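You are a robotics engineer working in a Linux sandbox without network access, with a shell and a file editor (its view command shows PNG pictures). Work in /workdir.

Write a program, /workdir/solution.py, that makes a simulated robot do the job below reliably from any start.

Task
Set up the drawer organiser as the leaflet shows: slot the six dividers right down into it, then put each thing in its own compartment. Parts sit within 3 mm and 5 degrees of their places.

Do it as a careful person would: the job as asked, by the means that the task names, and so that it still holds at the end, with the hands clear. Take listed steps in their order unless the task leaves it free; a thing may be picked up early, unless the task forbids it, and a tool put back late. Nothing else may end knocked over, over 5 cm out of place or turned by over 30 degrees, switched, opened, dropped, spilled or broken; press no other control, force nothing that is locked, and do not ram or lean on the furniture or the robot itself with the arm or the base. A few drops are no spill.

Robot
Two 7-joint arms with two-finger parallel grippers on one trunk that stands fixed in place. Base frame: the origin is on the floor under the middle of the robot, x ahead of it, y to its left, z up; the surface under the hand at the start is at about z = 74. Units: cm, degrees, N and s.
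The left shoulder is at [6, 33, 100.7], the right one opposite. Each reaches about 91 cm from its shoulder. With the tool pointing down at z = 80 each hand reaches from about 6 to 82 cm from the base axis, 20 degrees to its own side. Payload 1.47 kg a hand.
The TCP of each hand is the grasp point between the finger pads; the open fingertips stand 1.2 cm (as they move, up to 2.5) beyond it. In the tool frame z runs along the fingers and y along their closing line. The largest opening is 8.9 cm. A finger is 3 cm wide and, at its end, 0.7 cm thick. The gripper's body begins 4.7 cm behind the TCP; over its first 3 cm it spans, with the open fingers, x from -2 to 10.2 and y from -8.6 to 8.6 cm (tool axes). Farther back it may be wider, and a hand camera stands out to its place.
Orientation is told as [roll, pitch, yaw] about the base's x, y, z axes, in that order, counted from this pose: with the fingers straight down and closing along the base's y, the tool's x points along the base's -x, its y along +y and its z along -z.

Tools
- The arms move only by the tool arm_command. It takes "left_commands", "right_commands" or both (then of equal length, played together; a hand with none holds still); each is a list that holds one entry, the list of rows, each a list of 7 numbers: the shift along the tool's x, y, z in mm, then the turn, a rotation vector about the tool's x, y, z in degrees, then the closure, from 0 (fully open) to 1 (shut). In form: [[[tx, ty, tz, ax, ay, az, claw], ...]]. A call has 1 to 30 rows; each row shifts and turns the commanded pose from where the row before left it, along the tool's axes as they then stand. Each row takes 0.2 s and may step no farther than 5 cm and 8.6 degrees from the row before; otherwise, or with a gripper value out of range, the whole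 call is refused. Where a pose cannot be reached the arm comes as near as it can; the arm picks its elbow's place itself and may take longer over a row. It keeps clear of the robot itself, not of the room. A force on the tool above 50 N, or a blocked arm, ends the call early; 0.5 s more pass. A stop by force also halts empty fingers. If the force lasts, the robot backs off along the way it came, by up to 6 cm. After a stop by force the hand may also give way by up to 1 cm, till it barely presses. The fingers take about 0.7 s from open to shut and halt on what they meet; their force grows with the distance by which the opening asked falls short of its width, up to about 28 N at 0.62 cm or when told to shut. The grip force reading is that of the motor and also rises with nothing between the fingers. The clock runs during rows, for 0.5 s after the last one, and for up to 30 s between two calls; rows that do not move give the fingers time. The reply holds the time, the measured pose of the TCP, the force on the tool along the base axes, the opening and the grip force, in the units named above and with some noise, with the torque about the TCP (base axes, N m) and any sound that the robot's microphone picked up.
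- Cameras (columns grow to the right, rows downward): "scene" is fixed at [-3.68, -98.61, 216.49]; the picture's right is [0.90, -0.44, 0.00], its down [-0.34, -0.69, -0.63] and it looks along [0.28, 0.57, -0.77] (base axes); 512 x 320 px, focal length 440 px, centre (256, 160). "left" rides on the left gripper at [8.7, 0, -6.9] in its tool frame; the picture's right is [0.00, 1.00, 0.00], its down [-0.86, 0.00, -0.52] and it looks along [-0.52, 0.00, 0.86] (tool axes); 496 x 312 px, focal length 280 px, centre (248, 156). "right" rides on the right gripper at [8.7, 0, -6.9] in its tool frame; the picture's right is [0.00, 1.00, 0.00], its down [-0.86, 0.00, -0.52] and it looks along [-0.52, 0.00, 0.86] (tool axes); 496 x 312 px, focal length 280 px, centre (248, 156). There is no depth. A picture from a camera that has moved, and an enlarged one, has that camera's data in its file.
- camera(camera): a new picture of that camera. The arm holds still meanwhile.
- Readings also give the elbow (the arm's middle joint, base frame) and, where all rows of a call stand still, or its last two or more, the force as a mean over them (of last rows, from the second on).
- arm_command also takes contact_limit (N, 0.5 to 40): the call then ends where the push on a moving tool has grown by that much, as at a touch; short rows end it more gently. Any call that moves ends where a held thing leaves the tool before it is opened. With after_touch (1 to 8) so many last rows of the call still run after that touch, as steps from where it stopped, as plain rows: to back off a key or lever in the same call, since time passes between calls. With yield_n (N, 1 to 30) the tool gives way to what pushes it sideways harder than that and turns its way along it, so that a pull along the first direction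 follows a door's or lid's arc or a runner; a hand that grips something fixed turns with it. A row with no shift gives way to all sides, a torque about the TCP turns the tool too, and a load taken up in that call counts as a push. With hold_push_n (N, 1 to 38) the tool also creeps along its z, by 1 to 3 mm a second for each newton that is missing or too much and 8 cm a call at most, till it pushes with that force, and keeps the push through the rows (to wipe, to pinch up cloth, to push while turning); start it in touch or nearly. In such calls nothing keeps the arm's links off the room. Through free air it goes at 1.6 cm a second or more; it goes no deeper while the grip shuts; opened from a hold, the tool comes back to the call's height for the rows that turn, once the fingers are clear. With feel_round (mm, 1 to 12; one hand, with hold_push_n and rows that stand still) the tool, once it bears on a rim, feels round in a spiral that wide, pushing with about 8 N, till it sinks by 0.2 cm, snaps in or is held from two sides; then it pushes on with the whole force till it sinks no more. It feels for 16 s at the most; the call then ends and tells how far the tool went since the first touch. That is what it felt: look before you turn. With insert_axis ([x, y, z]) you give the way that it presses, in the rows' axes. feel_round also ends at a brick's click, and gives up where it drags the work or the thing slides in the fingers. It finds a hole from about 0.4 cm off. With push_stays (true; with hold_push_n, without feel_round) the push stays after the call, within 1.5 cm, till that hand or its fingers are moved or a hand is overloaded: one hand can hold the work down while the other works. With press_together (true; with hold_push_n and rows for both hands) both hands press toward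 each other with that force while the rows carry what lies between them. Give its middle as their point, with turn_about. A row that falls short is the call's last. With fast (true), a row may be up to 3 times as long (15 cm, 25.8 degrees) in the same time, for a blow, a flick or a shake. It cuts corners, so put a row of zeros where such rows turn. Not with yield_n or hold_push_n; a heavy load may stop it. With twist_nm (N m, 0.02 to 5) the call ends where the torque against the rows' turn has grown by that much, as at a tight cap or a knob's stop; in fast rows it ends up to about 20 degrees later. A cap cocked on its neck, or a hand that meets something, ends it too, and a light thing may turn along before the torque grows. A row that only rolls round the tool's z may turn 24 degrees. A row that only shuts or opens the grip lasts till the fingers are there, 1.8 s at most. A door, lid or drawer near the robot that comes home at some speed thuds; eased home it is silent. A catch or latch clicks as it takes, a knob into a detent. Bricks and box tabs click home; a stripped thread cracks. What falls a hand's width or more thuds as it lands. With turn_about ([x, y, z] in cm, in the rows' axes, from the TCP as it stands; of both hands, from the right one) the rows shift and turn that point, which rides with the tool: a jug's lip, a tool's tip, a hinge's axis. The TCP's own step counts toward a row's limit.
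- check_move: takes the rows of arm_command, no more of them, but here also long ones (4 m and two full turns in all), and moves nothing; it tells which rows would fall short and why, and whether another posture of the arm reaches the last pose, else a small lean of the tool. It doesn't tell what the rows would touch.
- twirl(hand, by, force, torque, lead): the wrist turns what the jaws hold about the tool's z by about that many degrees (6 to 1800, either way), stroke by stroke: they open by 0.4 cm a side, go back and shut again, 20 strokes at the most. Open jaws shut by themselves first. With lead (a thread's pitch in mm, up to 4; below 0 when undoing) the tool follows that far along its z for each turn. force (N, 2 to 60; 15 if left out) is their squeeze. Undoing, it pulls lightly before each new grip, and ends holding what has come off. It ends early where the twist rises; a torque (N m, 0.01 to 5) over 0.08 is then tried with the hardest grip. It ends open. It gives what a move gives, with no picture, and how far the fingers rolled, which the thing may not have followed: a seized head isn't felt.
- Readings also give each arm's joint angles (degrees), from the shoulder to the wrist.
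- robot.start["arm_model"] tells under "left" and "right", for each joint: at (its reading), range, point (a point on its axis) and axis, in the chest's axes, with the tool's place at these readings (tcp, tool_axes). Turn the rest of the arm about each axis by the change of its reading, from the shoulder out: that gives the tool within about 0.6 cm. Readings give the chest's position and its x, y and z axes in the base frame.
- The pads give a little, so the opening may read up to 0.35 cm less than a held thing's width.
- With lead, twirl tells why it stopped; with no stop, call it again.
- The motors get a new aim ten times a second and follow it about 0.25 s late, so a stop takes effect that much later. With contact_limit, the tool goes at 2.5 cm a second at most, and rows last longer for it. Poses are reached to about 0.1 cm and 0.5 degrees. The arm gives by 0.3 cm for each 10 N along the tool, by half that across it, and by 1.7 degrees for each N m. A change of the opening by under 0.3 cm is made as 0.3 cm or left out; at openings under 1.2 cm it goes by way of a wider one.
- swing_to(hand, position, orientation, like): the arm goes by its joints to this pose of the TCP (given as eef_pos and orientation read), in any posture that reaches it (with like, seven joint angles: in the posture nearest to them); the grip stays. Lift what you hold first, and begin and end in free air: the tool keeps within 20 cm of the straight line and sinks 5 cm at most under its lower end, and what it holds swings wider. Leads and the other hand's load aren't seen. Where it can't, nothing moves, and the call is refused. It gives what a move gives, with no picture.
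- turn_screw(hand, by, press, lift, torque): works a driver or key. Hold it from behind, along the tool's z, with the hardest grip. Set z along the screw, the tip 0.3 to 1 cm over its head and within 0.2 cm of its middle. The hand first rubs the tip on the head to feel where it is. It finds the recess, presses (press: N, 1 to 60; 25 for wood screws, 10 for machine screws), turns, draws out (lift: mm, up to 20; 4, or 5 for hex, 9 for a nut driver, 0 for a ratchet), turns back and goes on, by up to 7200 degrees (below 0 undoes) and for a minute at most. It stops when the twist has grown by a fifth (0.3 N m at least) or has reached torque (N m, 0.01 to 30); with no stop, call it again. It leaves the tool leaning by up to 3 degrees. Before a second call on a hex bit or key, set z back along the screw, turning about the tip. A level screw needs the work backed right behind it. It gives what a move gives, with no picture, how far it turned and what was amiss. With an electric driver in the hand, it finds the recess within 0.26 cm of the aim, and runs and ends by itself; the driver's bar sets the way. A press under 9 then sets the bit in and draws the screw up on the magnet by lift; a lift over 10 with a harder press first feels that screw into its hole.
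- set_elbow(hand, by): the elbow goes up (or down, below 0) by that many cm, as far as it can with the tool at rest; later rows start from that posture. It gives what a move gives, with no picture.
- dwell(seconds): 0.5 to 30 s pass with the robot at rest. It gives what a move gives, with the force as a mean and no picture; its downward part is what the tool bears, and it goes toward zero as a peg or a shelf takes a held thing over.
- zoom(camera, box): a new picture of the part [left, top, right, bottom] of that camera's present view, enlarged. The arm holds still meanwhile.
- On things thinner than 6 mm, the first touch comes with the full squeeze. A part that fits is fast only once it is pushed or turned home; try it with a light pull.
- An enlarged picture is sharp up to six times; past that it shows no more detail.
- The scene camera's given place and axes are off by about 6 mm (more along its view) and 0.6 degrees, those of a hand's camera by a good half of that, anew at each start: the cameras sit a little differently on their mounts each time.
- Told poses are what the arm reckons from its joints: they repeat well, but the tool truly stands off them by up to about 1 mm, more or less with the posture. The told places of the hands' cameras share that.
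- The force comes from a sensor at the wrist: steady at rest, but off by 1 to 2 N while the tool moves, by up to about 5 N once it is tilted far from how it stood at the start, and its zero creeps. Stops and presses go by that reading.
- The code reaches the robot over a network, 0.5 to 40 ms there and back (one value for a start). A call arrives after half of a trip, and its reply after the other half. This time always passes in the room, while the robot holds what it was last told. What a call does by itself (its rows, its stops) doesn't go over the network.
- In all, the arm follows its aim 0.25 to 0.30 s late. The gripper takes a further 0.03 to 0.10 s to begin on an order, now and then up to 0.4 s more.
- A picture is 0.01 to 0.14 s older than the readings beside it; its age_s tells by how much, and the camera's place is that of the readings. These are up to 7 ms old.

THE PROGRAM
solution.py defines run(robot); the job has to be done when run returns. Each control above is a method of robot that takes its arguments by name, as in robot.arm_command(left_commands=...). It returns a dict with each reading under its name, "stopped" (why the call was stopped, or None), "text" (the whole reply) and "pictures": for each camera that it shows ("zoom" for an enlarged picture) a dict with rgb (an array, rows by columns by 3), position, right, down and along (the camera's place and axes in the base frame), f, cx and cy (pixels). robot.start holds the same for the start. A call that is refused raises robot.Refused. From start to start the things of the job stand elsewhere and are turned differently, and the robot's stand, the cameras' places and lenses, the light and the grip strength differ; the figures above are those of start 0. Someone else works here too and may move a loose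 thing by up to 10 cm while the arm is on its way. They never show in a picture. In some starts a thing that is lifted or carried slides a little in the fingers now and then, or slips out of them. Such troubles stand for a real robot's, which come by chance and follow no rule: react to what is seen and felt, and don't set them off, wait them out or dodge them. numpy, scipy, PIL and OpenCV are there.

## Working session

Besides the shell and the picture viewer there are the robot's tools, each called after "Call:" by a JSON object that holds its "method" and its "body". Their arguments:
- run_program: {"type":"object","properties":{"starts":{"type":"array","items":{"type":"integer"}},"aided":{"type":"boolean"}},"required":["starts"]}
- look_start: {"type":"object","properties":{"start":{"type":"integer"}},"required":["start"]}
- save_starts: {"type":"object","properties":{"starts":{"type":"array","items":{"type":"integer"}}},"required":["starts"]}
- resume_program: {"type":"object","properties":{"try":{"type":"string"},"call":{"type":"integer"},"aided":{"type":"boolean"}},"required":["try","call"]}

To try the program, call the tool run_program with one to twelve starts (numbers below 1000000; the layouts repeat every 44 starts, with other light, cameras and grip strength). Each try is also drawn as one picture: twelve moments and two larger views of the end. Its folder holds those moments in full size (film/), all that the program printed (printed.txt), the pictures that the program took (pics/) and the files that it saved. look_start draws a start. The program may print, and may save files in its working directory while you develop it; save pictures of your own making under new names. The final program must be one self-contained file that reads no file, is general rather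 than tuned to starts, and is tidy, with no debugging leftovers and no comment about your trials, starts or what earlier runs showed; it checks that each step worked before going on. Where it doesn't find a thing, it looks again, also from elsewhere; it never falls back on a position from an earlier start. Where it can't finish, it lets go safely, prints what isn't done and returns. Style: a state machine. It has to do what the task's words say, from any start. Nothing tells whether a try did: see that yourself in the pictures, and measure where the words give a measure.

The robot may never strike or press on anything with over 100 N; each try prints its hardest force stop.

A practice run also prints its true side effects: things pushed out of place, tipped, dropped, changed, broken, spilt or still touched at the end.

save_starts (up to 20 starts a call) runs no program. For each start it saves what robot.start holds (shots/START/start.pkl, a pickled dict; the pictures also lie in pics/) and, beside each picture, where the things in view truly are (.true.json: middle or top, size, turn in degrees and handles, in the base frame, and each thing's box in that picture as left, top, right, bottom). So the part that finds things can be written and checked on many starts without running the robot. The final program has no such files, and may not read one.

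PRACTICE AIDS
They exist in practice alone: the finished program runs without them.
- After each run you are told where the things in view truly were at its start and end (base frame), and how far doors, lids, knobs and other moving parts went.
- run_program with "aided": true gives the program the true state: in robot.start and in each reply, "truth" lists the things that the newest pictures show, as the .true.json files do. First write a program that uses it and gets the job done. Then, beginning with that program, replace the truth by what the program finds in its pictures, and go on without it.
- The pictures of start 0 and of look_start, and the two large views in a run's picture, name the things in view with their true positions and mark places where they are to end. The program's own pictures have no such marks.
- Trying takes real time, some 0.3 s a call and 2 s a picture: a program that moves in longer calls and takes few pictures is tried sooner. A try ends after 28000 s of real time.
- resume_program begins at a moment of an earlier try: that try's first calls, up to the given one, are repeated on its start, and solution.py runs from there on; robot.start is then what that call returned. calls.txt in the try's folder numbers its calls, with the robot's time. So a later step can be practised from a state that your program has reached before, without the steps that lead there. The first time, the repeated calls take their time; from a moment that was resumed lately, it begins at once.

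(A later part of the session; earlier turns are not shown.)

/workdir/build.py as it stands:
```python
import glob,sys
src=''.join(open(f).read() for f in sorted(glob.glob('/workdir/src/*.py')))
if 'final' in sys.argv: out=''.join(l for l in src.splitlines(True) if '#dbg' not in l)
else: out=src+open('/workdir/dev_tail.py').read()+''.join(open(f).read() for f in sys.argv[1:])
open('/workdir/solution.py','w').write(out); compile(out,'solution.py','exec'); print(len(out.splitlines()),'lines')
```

```bash
cd /workdir && sed -n '421,$p' src/h_job.py
```

```text
        found = tries[0] if tries[0].good(0.6) else max(tries, key=lambda found: found.support)
        ends = put(inv(part.frame) @ found.frame, [(side * kind.size[0] / 2, 0, 0) for side in (-1, 1)])
        note('seated', inv(part.frame) @ found.frame, ends[:, 2], [t.support for t in tries], found.points, truth(kind, part.frame))  #dbg
        if not found.good():
            raise Trouble(f'the {kind.name} is not in its slots')
        part.placed = ends[:, 2].max() < 0.25
        if not part.placed:
            part.frame = found.frame
        return State.CHOOSE

    def nudge(self):
        """Slide a thing to its place: in a grip if it stands out above the rim, else with the fingertips on its top."""
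        part, kind, bodies = self.part, self.part.kind, self.bodies(self.part)
        depth = min(kind.depth, FLOOR + kind.size[2] - ORGANISER.size[2] - 0.25)
        gripped = depth > 0.5
        depth, grips, play = (depth, kind.grips, 0.9) if gripped else (0.0, {90: 3.5 if kind is TAPE else 2.5}, 0.0)
        options = [(clearance(q, (width, width + play), [body for body in bodies if gripped or body[0] is not WALLS], 0.4) -
                    0.02 * abs(pitch) - 0.001 * abs(q[3] - arm.middle_yaw(q)), arm, width, q)
                   for pitch, arm, (turn, width) in itertools.product(PITCHES[:5], self.arms, grips.items())
                   for q in grasps(arm, kind, part.frame, turn, pitch, width, depth)]
        if not options:
            raise Trouble(f'the {kind.name} is out of reach')
        _, arm, width, touch = max(options, key=lambda option: option[0])
        self.arm = arm
        self.other(arm).park()
        arm.grip(width + play)
        arm.fly(at_least(touch, SAFE))
        arm.go(raised(touch, depth + 0.4), step=0.8, limit=6)
        arm.settle(raised(touch, depth + 0.4))
        if gripped:
            self.close_on(touch, width)
        else:
            arm.press(2.5, arm.read('contact_force'), 8, 0.13)
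        end = raised(bring(kind, part.frame, self.box @ part.goal, np.r_[touch[:2], arm.where()[2:]]), 0.15 * gripped)
        note('nudge', gripped, arm.where() - touch, 'F', arm.read('contact_force'), 'by', end - arm.where())  #dbg
        arm.move(end, step=0.2, limit=8)
        arm.settle(end, 0.05, 0.7, 3)
        note('nudged', arm.where() - end, 'F', arm.read('contact_force'))  #dbg
        part.frame = self.box @ part.goal
        arm.let_go(width + 0.7 * play)
        return State.CHECK

    def empty_hands(self):
        """Take back to its stand what a hand holds, lower it till it touches, and lift the hands clear."""
        held, self.held = self.held, None
        if held is not None and self.arm.holds() and norm((self.arm.where() - self.plan.pick)[:2]) > 1:
            self.arm.travel(raised(self.plan.pick, CARRY), self.plan.pick[2] + CARRY, step=2.5)
            self.arm.settle(raised(self.plan.pick, CARRY))
        for arm in self.arms:
            if arm.holds():
                arm.move(raised(arm.where(), min(0.0, self.plan.pick[2] - arm.where()[2])), step=0.5, limit=4)
            if arm.holds() or arm.where()[2] < SAFE - 0.5:
                arm.let_go(min(arm.opening() + 0.8, OPEN))

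    def recover(self):
        """Empty the hands, then look again for the organiser and for all that is loose."""
        self.part.troubles += 1
        self.empty_hands()
        if not self.part.placed:
            self.part.frame = None
        try:
            self.track_box(self.tour(self.left, CALIBRATION_VIEWS[:1], self.rim()), ORGANISER, [], 2.0)
        except Trouble:
            self.move_box(self.search_box())
            self.track_box(self.tour(self.left, CALIBRATION_VIEWS[:1], self.rim()), ORGANISER, [], 2.0)
        note('   box', self.box, truth(ORGANISER, self.box))  #dbg
        return State.CHOOSE

    def inspect(self):
        """Look it all over once more, and look closely at whatever seems to have moved."""
        self.inspected = True
        views = self.tour(self.right, ORGANISER_VIEWS, self.rim())
        self.track_grid(views)
        for part in self.parts:
            if part.placed and part.kind not in DIVIDERS:
                found = fit(views, part.kind, part.frame, (0.4, 0.4, 0, 0, 0, spin_of(part.kind, 0.2)), self.bodies(part))
                note('final', part.kind.name, inv(self.box @ part.goal) @ found.frame, found.support, truth(part.kind, self.box @ part.goal))  #dbg
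                if not found.good() or not self.at_goal(part, found.frame, 0.25, 4):
                    self.part, part.placed = part, False
                    self.arm = min(self.arms, key=lambda arm: norm(arm.shoulder - part.frame[:3, 3]))
                    self.other(self.arm).park()
                    self.look_down_on(self.arm, part)
        return State.CHOOSE

    def finish(self):
        with suppress(Trouble):
            self.empty_hands()
        self.empty_hands()
        for arm in self.arms:
            arm.park()
        return State.DONE


def run(robot):
    Job(robot).run()
```

```bash
cd /workdir && cat dev_tail.py && cat tail_drop.py cfg_div.py cfg_thing.py && cat t22.py && cat rp.py && cat lib.py && cat score.py && cat ed.py
```

```text
import sys, pickle, traceback, time
T0=time.time(); MAXCALLS=1100; MAXWALL=2700
LOG=sys.stdout
REC=dict(views=[],fits=[],calls=[]); TRUTH=[]; DEPTH=[0]
def fmt(a):
    if isinstance(a,np.ndarray) and a.shape==(4,4):
        e=Rotation.from_matrix(a[:3,:3]).as_euler('xyz',degrees=True)
        return '<%.2f %.2f %.2f|%.1f %.1f %.2f>'%(*a[:3,3],*e)
    if isinstance(a,np.ndarray) and a.ndim==0: return '%.2f'%a
    if isinstance(a,(np.ndarray,list,tuple)): return '['+' '.join(fmt(b) for b in a)+']'
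    if isinstance(a,(float,np.floating)): return '%.2f'%a
    if isinstance(a,Fit): return 'fit(%s s%.2f n%d)'%(fmt(a.frame),a.support,a.points)
    return str(a)
def note(*a): print('c%d f%d'%(len(REC['calls']),len(REC['fits'])-1),*map(fmt,a),*(['wall %d'%(time.time()-T0)] if a[0]=='==' else []),file=LOG,flush=True)
def truth(kind,frame):
    c=put(frame,(0,0,kind.size[2]/2)); ts=[t for t in TRUTH if t['name']==kind.name]
    if not ts: return ''
    t=min(ts,key=lambda t:norm(c-t['centre'])); y=t['yaw']+(90 if t['size'][1]>t['size'][0] else 0)
    return 'TRUE-%s yaw %.0f tilt %s'%(fmt(np.array(t['centre'])-c),wrap(y-yaw_of(frame),min(kind.period,180)) if kind.period else 0,t['tilt'])
class Recorder:
    def __init__(s,robot): s.r=robot; s.start=robot.start; s.Refused=robot.Refused
    def __getattr__(s,name):
        def call(**k):
            if len(REC['calls'])>MAXCALLS or time.time()-T0>MAXWALL: raise SystemError('dev limit')
            r=getattr(s.r,name)(**k)
            REC['calls'].append((name,k,{a:b for a,b in r.items() if a not in('pictures','arm_model')}))
            if r.get('pictures') and 'truth' in r: TRUTH[:]=r['truth']
            return r
        return call
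_run=run
def run(robot):
    global LOG,fit,search
    LOG=open('log.txt','w'); f0,s0=fit,search
    names={id(v):n for n,v in globals().items() if isinstance(v,Kind)}
    sol={id(v.solids):n+'.solids' for n,v in globals().items() if isinstance(v,Kind)}; sol.update({id(WALLS):'WALLS',id(FINGER):'FINGER',id(BODY):'BODY'})
    pb=lambda bs:[(sol[id(s)],f) for s,f in bs if id(s) in sol]
    def pv(v):
        if not hasattr(v,'no'):
            v.no=len(REC['views']); REC['views'].append(dict(png=cv2.imencode('.png',np.round(v.rgb*255).astype(np.uint8))[1],f=v.focal,centre=v.centre,tool=v.tool,opening=v.opening,call=len(REC['calls']),truth=list(TRUTH)))
        return v.no,v.camera,pb(v.covers)
    def rfit(views,kind,frame,spans,others=(),pivot=None):
        r=f0(views,kind,frame,spans,others,pivot)
        if id(kind) in names and not DEPTH[0]: REC['fits'].append(('fit',[pv(v) for v in views],names[id(kind)],frame,spans,pb(others),pivot,r.frame,r.support))
        return r
    def rsearch(views,kind,area,level,yaws,others=(),count=30):
        DEPTH[0]+=1
        try: r=s0(views,kind,area,level,yaws,others,count)
        finally: DEPTH[0]-=1
        REC['fits'].append(('search',[pv(v) for v in views],names.get(id(kind)),area,(level,yaws),pb(others),None,r[0][1].frame,r[0][1].support))
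        return r
    fit,search=rfit,rsearch
    try: DEV_RUN(Recorder(robot))
    except Exception: note('CRASH',traceback.format_exc()); print('CRASH')
    finally: pickle.dump(REC,open('rec.pkl','wb'))
DEV_RUN=_run

# forced drops (practice only)
_carry=Job.carry
def carry(self):
    part,arm=self.part,self.arm
    if not hasattr(self,'rng'):
        self.rng=np.random.default_rng(int(abs(self.box[0,3])*1e6)%2**31); self.ndrop=0
    if not hasattr(part,'dropped'):
        part.dropped=False
        if (part.kind in DIVIDERS)==(DROP['kinds']=='div') and self.rng.random()<DROP['p'] and self.ndrop<DROP['max']:
            part.dropped=True; self.ndrop+=1; k=int(self.rng.integers(*DROP['rows'])); call=arm.link.call
            def dropping(control,**a):
                key=f'{arm.name}_commands'; rows=a[key][0]; kk=min(k,len(rows)-4)
                rows=[r[:6]+[r[6] if i<kk-1 else max(0,r[6]-1.7/OPEN)] for i,r in enumerate(rows[:kk+2])]+[[0]*6+[max(0,arm.claw-1.7/OPEN)]]
                call(control,**{key:[rows]}); r=dict(call(control,**{key:[[[0]*6+[arm.claw]]*4]})); r['stopped']=f'forced drop in row {kk}'
                return r
            arm.link.call=dropping; start=part.frame
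            try: _carry(self)
            except Trouble:
                del arm.link.call
                mid=arm.where()[:3].copy(); mid[2]=TABLE+2.5; back=(start[:3,3]-mid)*[1,1,0]; mid+=back*min(1,4/norm(back))
                if DROP['leave']:
                    arm.open(); self.other(arm).park(); vs=arm.look_round(mid); ts=[t for t in TRUTH if t['name']==part.kind.name]
                    if not ts:
                        arm.look(put(pose(mid),block(6,6,0,1).points)); ts=[t for t in TRUTH if t['name']==part.kind.name]
                    fit(vs,part.kind,pose(mid),(.1,.1,0,0,0,0),self.bodies(part))
                    note('DROPPED',part.kind.name,'row',k,'from',start,'hand',mid,[(t['centre'],t['tilt'],t['yaw'],'in' if self.inside(pose(t['centre'])) else '') for t in ts])
                    part.placed=True; part.frame=None; self.held=None
                    if part.kind in DIVIDERS and self.ndrop>=DROP['max']: raise SystemError('enough')
                raise
    return _carry(self)
Job.carry=carry
if DROP['leave']:
    Job.inspect=lambda self: State.FINISH
    PATIENCE=1; SEARCH_SHIFTS=SEARCH_SHIFTS[:1]
    if DROP['kinds']=='div':
        _find=Job.find
        def find(self):
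            if self.part.kind not in DIVIDERS: raise SystemError('enough')
            return _find(self)
        Job.find=find
DROP=dict(kinds='div',p=.55,leave=True,rows=(4,13),max=3)
DROP=dict(kinds='thing',p=.5,leave=True,rows=(9,15),max=99)
from rp import *
import re,os
def drops(run):
  for d in sorted(glob.glob(f'/workdir/runs/{run}_start*')):
    r=Run(os.path.basename(d))
    for l in open(d+'/log.txt'):
        if 'DROPPED' in l:
            i=int(l.split()[1][1:]); m=re.search(r'DROPPED (.*) row (\d+) from <(\S+) (\S+) .*hand \[(\S+) (\S+) \S+\] (.*)',l)
            t=[(np.array([float(a) for a in x[:3]]),int(x[3]),float(x[4])) for x in re.findall(r'\[\[([-\d.]+) (\S+) (\S+)\] (\d+) (\S+) (\w*)\]',m[7])]
            hand=np.array([float(m[5]),float(m[6]),76.5])
            t=min(t,key=lambda t:norm((t[0]-hand)[:2])-min(t[1],10)) if t else None
            yield os.path.basename(d),r,i,m[1],int(m[2]),t,hand
if __name__=='__main__':
    ims=[];rows=[]
    for name,r,i,k,row,t,hand in drops(sys.argv[1]):
        rows.append((row,k[:8],*((t[1],round(t[0][2]-74,1),fmt((t[0]-hand)[:2])) if t else ('?',))))
        if not t or t[1]>4 or t[0][2]-74-r.get(i)['kind'].size[2]/2>1:
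            v=r.get(i)['views'][int(sys.argv[2])]; im=(v.rgb*255).astype(np.uint8)[10:250,60:436].copy(); cv2.putText(im,f'{k[:12]} r{row} t{t[1] if t else "?"} {name[9:]}:{i}',(3,14),0,.5,(255,255,0)); ims.append(im)
    for x in sorted(rows): print(*x,end=' | ')
    print(len(rows),len(ims)); tile(ims,4)
from lib import *
class Run:
    def __init__(s,name):
        s.R=pickle.load(open(glob.glob(f'/workdir/runs/{name}/rec.pkl')[0],'rb')); s.cache={}
    def bodies(s,bs): return [(eval(n,vars(S)),f) for n,f in bs]
    def view(s,ref):
        no,cam,cov=ref; d=s.R['views'][no]
        pic=dict(rgb=cv2.imdecode(d['png'],1),f=d['f'],cx=d['centre'][0]+.5,cy=d['centre'][1]+.5,right=cam[:3,0],down=cam[:3,1],along=cam[:3,2])
        v=View(pic,d['tool'][:3,3],d['opening'],np.zeros(6)); v.tool=d['tool']; v.camera=cam; v.eye=cam[:3,3]; v.covers=s.bodies(cov); v.truth=d['truth']; v.call=d['call']
        return v
    def get(s,i):
        t,vs,k,frame,spans,others,pivot,res,sup=s.R['fits'][i]
        return dict(type=t,views=[s.view(v) for v in vs],kind=getattr(S,k),frame=frame,spans=spans,others=s.bodies(others),pivot=pivot,res=res,support=sup)
    def redo(s,i,**kw):
        g={**s.get(i),**kw}
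        if g['type']=='fit': return fit(g['views'],g['kind'],g['frame'],g['spans'],g['others'],g['pivot'])
        return search(g['views'],g['kind'],g['frame'],*g['spans'],g['others'])
    def show(s,i,scale=1.5,k=0,gamma=.8,res=None,extra=()):
        g=s.get(i); v=g['views'][k]
        im=draw(v,[(g['kind'].solids,g['res'] if res is None else res)],scale,others=v.covers+g['others'],gamma=gamma)
        for j in extra:
            h=s.get(j); im=draw(v,[(h['kind'].solids,h['res'])],scale,col=(255,0,255),im=im,others=v.covers+h['others'])
        cv2.putText(im,f"f{i} {g['kind'].name} {g['support']:.2f}",(3,14),0,.5,(255,255,0)); return im
def tr(v,kind,frame):
    S.TRUTH[:]=v.truth; return truth(kind,frame)
if __name__=='__main__':
    ims=[]; sc=1.5
    for a in sys.argv[1:]:
        if a.startswith('x'): sc=float(a[1:])
        elif '_' in a: r=Run(a)
        else:
            p=[int(b) for b in a.split('+')]; ims.append(r.show(p[0],sc,extra=p[1:]))
    tile(ims,int(3.05/sc))
import glob,pickle,numpy as np,cv2,time,sys
src=''.join(open(f).read() for f in sorted(glob.glob('/workdir/src/*.py')))
open('/workdir/_all.py','w').write(src+open('/workdir/dev_tail.py').read())
import _all as S
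from _all import *
from ov import tile
np.set_printoptions(precision=2,suppress=True,linewidth=190)
def draw(view,bodies,scale=2,col=(0,255,0),im=None,others=None,gamma=1):
    if im is None: im=cv2.resize((view.rgb**gamma*255).astype(np.uint8),None,fx=scale,fy=scale,interpolation=cv2.INTER_CUBIC)
    for solids,frame in bodies:
        P,N=outline(view,solids,frame,view.covers if others is None else others)
        for u in view.project(put(frame,P)):
            cv2.circle(im,tuple(np.round(((u+.5)*scale-.5)*16).astype(int).tolist()),10,col,-1,cv2.LINE_AA,4)
    return im
def crop(im,view,P,r,scale=2):
    u=np.round(view.project(np.array(P,float))*scale).astype(int); im=np.pad(im,((r*3,r*3),(r*3,r*3),(0,0))); u=np.clip(u,-r,[im.shape[1]-5*r,im.shape[0]-5*r])+3*r
    return im[u[1]-r:u[1]+r,u[0]-r:u[0]+r]
def V(r,err=np.zeros(6)): return View(r,r['tcp'],r['width'],err)
def truth_of(R): return {t['name']:t for r in R for t in r['truth']}
def tframe(t): return pose((*t['centre'][:2],t['foot_top_z'][0]),t['yaw']+(90 if t['size'][1]>t['size'][0] else 0))
from lib import *
import os,re
for d in sorted(glob.glob(f'/workdir/runs/{sys.argv[1]}_start*'),key=lambda s:int(s.split('start')[1])):
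    R=pickle.load(open(d+'/rec.pkl','rb')); last={}
    for v in R['views']:
        names={t['name'] for t in v['truth']}
        for n in names: last[n]=[t for t in v['truth'] if t['name']==n]
    o=last['drawer organiser'][0]; log=open(d+'/log.txt').read()
    # organiser yaw from the cross dividers and things is too coarse: use the reported one refined by least squares
    P,Q,N=[],[],[]
    box0=pose((*o['centre'][:2],74),wrap(o['yaw']+90,180)-90)
    for k,u,v,turn in LEAFLET:
        if k is PUNCH: v=-6
        if k.name not in last: continue
        t=min(last[k.name],key=lambda t:norm(put(box0,(u,v,0))[:2]-t['centre'][:2]))
        P.append((u,v,0)); Q.append(t['centre']); N.append((k,t,turn))
    P,Q=np.array(P),np.array(Q)
    dy=min(np.arange(-.55,.56,.05),key=lambda a:np.minimum(np.linalg.norm((put(box0@pose(yaw=a),P)-Q)[:,:2],axis=1),.3).sum()); box=box0@pose(yaw=dy)
    E=np.linalg.norm((put(box,P)-Q)[:,:2],axis=1); out=[]
    for e,(k,t,turn) in zip(E,N):
        y=wrap(t['yaw']+(90 if t['size'][1]>t['size'][0] else 0)-yaw_of(box)-turn,min(k.period,180)) if k.period else 0
        z=t['centre'][2]-74.5-k.size[2]/2
        if e>.17 or abs(y)>2.4 or abs(z)>.11 or t['tilt']>1: out.append('%s %.1fmm %.0fdeg z%.1f t%d'%(k.name,10*e,y,z,t['tilt']))
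    print(os.path.basename(d),'wall',re.findall(r'wall (\d+)',log)[-1],'mean %.1f max %.1f'%(10*E.mean(),10*E.max()),'nudges',log.count('== NUDGE'),'blocked',log.count('BLOCKED'),'troubles',log.count('TROUBLE'),out)
def sub(p,*pairs):
    s=open(p).read()
    for a,b in pairs:
        assert s.count(a)==1,(p,a,s.count(a)); s=s.replace(a,b)
    open(p,'w').write(s)
def between(p,a,b,new):
    s=open(p).read(); assert s.count(a)==1,(a,s.count(a)); i=s.index(a); j=len(s) if b is None else s.index(b,i)
    open(p,'w').write(s[:i]+new+s[j:])
```

```bash
cd /workdir && python build.py final && grep -n "note(\|truth(" solution.py
```

```text
1399 lines
```

Call:
{"method": "run_program", "body": {"starts": [46,50]}}

```text
start 46: the program ran to its end; ended at 1143 s after 617 calls; force stops 0; side effects: none; picture: runs/017_start46/film.png
truly, at the start (base frame, cm): drawer organiser middle [52.0, 4.4, 75.8], turned -90.0 degrees; long divider middle [59.5, 38.5, 76.0], turned 0.0 degrees; long divider middle [59.5, 35.3, 76.0], turned 0.0 degrees; cross divider middle [59.5, 32.1, 76.0], turned 0.0 degrees; cross divider middle [59.5, 28.9, 76.0], turned 0.0 degrees; cross divider middle [59.5, 25.7, 76.0], turned 0.0 degrees; short divider middle [59.5, 22.5, 76.0], turned 0.0 degrees; memo cube middle [58.7, -31.0, 76.5], turned -81.0 degrees; staple box middle [73.0, -11.7, 76.1], turned -87.0 degrees; paper clip tub middle [49.3, -40.2, 76.4], turned -90.0 degrees; hole punch middle [67.8, -21.2, 76.6], turned 0.0 degrees; address stamp middle [59.0, -40.2, 77.3], turned -70.0 degrees; correction fluid bottle middle [73.0, -4.7, 77.7], turned -90.0 degrees; battery carton middle [49.0, -31.0, 77.0], turned -102.0 degrees; paste pot middle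 [73.0, 9.3, 77.0], turned -90.0 degrees; block rubber middle [66.1, -41.1, 75.4], turned -56.0 degrees
truly, at the end (base frame, cm): drawer organiser middle [52.0, 4.4, 75.8], turned -90.0 degrees; long divider middle [54.6, 4.4, 75.9], turned -90.0 degrees; long divider middle [49.4, 4.3, 75.9], turned -90.0 degrees; cross divider middle [52.0, 12.3, 75.9], turned 0.0 degrees; cross divider middle [52.0, 7.6, 75.9], turned 1.0 degrees; cross divider middle [52.1, 1.1, 75.9], turned 1.0 degrees; short divider middle [55.1, -3.7, 75.9], turned 1.0 degrees; memo cube middle [45.9, 15.5, 76.6], turned -90.0 degrees; staple box middle [46.0, 9.9, 76.2], turned -90.0 degrees; paper clip tub middle [46.1, 4.2, 76.5], turned -30.0 degrees; address stamp middle [52.0, 15.5, 77.4], turned -91.0 degrees; correction fluid bottle middle [51.9, 10.0, 77.8], turned -88.0 degrees; battery carton middle [52.0, 4.3, 77.1], turned -90.0 degrees; paste pot middle [52.0, -1.3, 77.1], turned -91.0 degrees; block rubber middle [52.2, -6.9, 75.5], turned -90.0 degrees; washi tape roll middle [57.8, 15.5, 76.0], turned -59.0 degrees
Pick: the memo cube is not where it was
All parts are in their places.

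start 50: the program ran to its end; ended at 1042 s after 577 calls; force stops 0; side effects: none; picture: runs/017_start50/film.png
truly, at the start (base frame, cm): drawer organiser middle [42.8, 15.1, 75.8], turned -93.0 degrees; long divider middle [47.5, 54.4, 76.0], turned -1.0 degrees; long divider middle [47.5, 51.2, 76.0], turned -1.0 degrees; cross divider middle [47.5, 48.0, 76.0], turned -1.0 degrees; cross divider middle [47.4, 44.8, 76.0], turned -1.0 degrees; cross divider middle [47.4, 41.6, 76.0], turned -1.0 degrees; short divider middle [47.4, 38.4, 76.0], turned -1.0 degrees; memo cube middle [46.7, -17.1, 76.5], turned -79.0 degrees; staple box middle [63.0, 3.3, 76.1], turned -87.0 degrees; paper clip tub middle [37.7, -26.7, 76.4], turned -88.0 degrees; hole punch middle [55.5, -7.0, 76.6], turned 2.0 degrees; address stamp middle [47.4, -26.3, 77.3], turned -68.0 degrees; correction fluid bottle middle [61.9, 8.4, 77.7], turned -87.0 degrees; battery carton middle [37.0, -17.5, 77.0], turned -100.0 degrees; paste pot middle [63.0, 24.3, 77.0], turned -90.0 degrees; block rubber middle [57.1, -25.6, 75.4], turned -113.0 degrees
truly, at the end (base frame, cm): drawer organiser middle [42.8, 15.1, 75.8], turned -93.0 degrees; long divider middle [45.5, 15.0, 75.9], turned -93.0 degrees; long divider middle [40.3, 15.3, 75.9], turned -93.0 degrees; cross divider middle [42.6, 11.9, 75.9], turned -3.0 degrees; cross divider middle [43.0, 18.3, 75.9], turned -3.0 degrees; cross divider middle [43.3, 23.1, 75.9], turned -3.0 degrees; short divider middle [45.5, 6.9, 75.9], turned -3.0 degrees; memo cube middle [37.5, 26.7, 76.6], turned -93.0 degrees; staple box middle [37.2, 21.1, 76.2], turned -93.0 degrees; paper clip tub middle [36.9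, 15.5, 76.5], turned -91.0 degrees; hole punch middle [36.3, 6.8, 76.7], turned 86.0 degrees; address stamp middle [43.5, 26.3, 77.4], turned -93.0 degrees; correction fluid bottle middle [43.2, 20.7, 77.8], turned -90.0 degrees; battery carton middle [42.8, 15.1, 77.1], turned -93.0 degrees; paste pot middle [42.6, 9.5, 77.1], turned -95.0 degrees; block rubber middle [42.2, 3.9, 75.5], turned -94.0 degrees
Pick: the address stamp is not where it was
All parts are in their places.
```

```bash
cd /workdir && python t22.py 016 2
```

```text
9 battery  0 3.0 [-0.26 0.97] | 9 memo cub 0 2.5 [0.75 -2.73] | 9 memo cub 90 2.9 [-0.41 -4.03] | 9 paper cl 0 2.4 [0.08 -2.85] | 9 paper cl 86 2.9 [-2.27 -3.73] | 9 paste po 35 3.0 [-0.31 1.78] | 9 paste po 47 2.8 [-0.58 2.69] | 9 stamp ti ? | 9 staple b 8 2.6 [4.11 0.53] | 9 twine sp ? | 10 battery  0 3.0 [-0.35 -2.23] | 10 battery  0 3.0 [-0.39 -2.94] | 10 block ru 0 1.4 [0.82 -2.53] | 10 block ru 180 1.4 [6.03 -3.21] | 10 correcti 42 3.4 [-0.19 -2.11] | 10 correcti 65 4.8 [2.87 -1.89] | 10 correcti 120 2.9 [-1.17 5.07] | 10 drawing  ? | 10 drawing  ? | 10 memo cub 0 2.5 [0.52 -2.05] | 10 paste po 25 3.6 [1.53 0.32] | 10 rubber b ? | 10 staple b 17 2.6 [2.40 -1.82] | 11 battery  0 3.0 [-0.28 -2.44] | 11 battery  82 3.8 [1.68 0.53] | 11 battery  90 3.2 [-1.31 -4.80] | 11 block ru 0 5.6 [0.97 -2.50] | 11 correcti 18 4.2 [1.86 -1.19] | 11 correcti 90 1.6 [2.49 2.35] | 11 drawing  ? | 11 drawing  ? | 11 drawing  ? | 11 hole pun 6 3.0 [2.50 -5.04] | 11 paper cl 0 2.4 [0.05 -3.22] | 11 paper cl 86 2.9 [3.93 6.06] | 11 stamp ti ? | 12 address  111 2.5 [-4.76 -5.08] | 12 block ru 0 5.6 [1.24 -2.43] | 12 hole pun 1 7.3 [0.30 -0.38] | 12 memo cub 90 2.9 [0.59 -3.69] | 12 stamp ti ? | 12 stamp ti ? | 12 twine sp ? | 12 twine sp ? | 13 correcti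 33 4.0 [0.38 3.58] | 13 hole pun 32 5.2 [-0.30 -2.95] | 13 hole pun 50 6.1 [-3.38 2.73] | 13 paper cl 0 2.4 [-0.41 -2.07] | 13 paste po 0 7.7 [2.48 1.49] | 13 paste po 87 1.7 [7.35 -8.73] | 13 stamp ti ? | 13 staple b 50 7.5 [0.46 -1.53] | 14 hole pun 44 5.4 [1.76 -2.73] | 14 paste po 87 2.2 [3.47 2.67] | 14 paste po 180 3.1 [-3.62 3.47] | 14 rubber b ? | 14 staple b 3 5.2 [2.39 -1.42] | 14 staple b 90 2.3 [3.13 -4.71] | 14 twine sp ? | 14 washi ta ? | 60 50
```

View /workdir/pics/v.png

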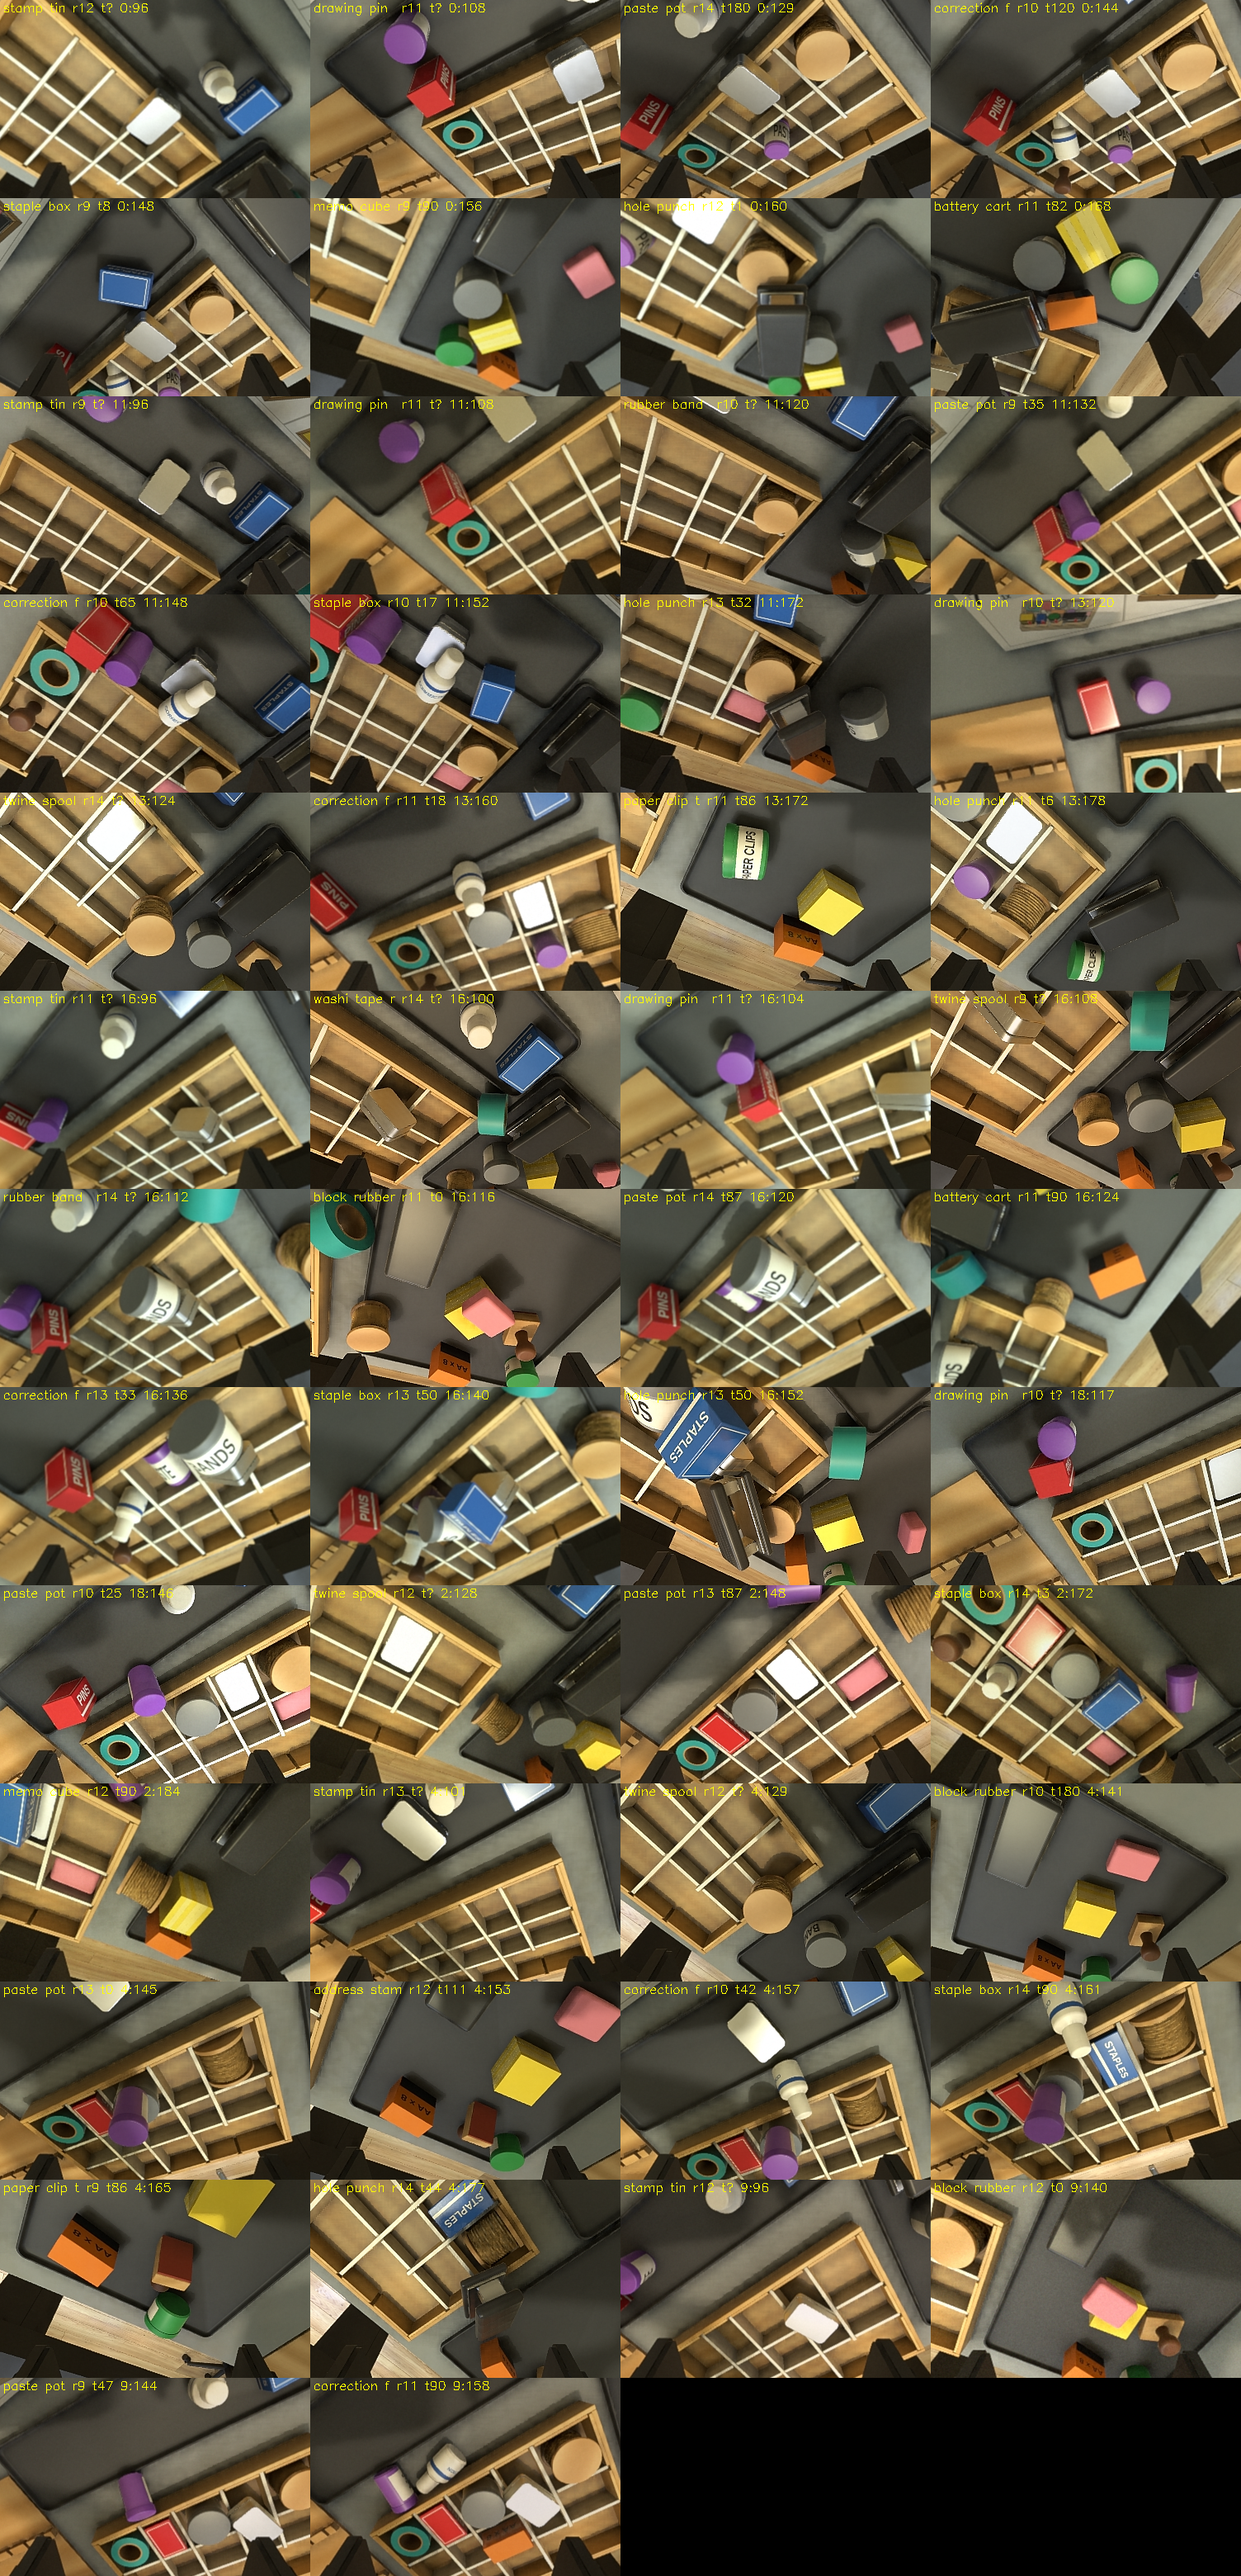

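```bash
cd /workdir && ls runs/017_start46 | head; python build.py
```

```text
calls.txt
film
film.png
pics
printed.txt
solution.py
1485 lines
```

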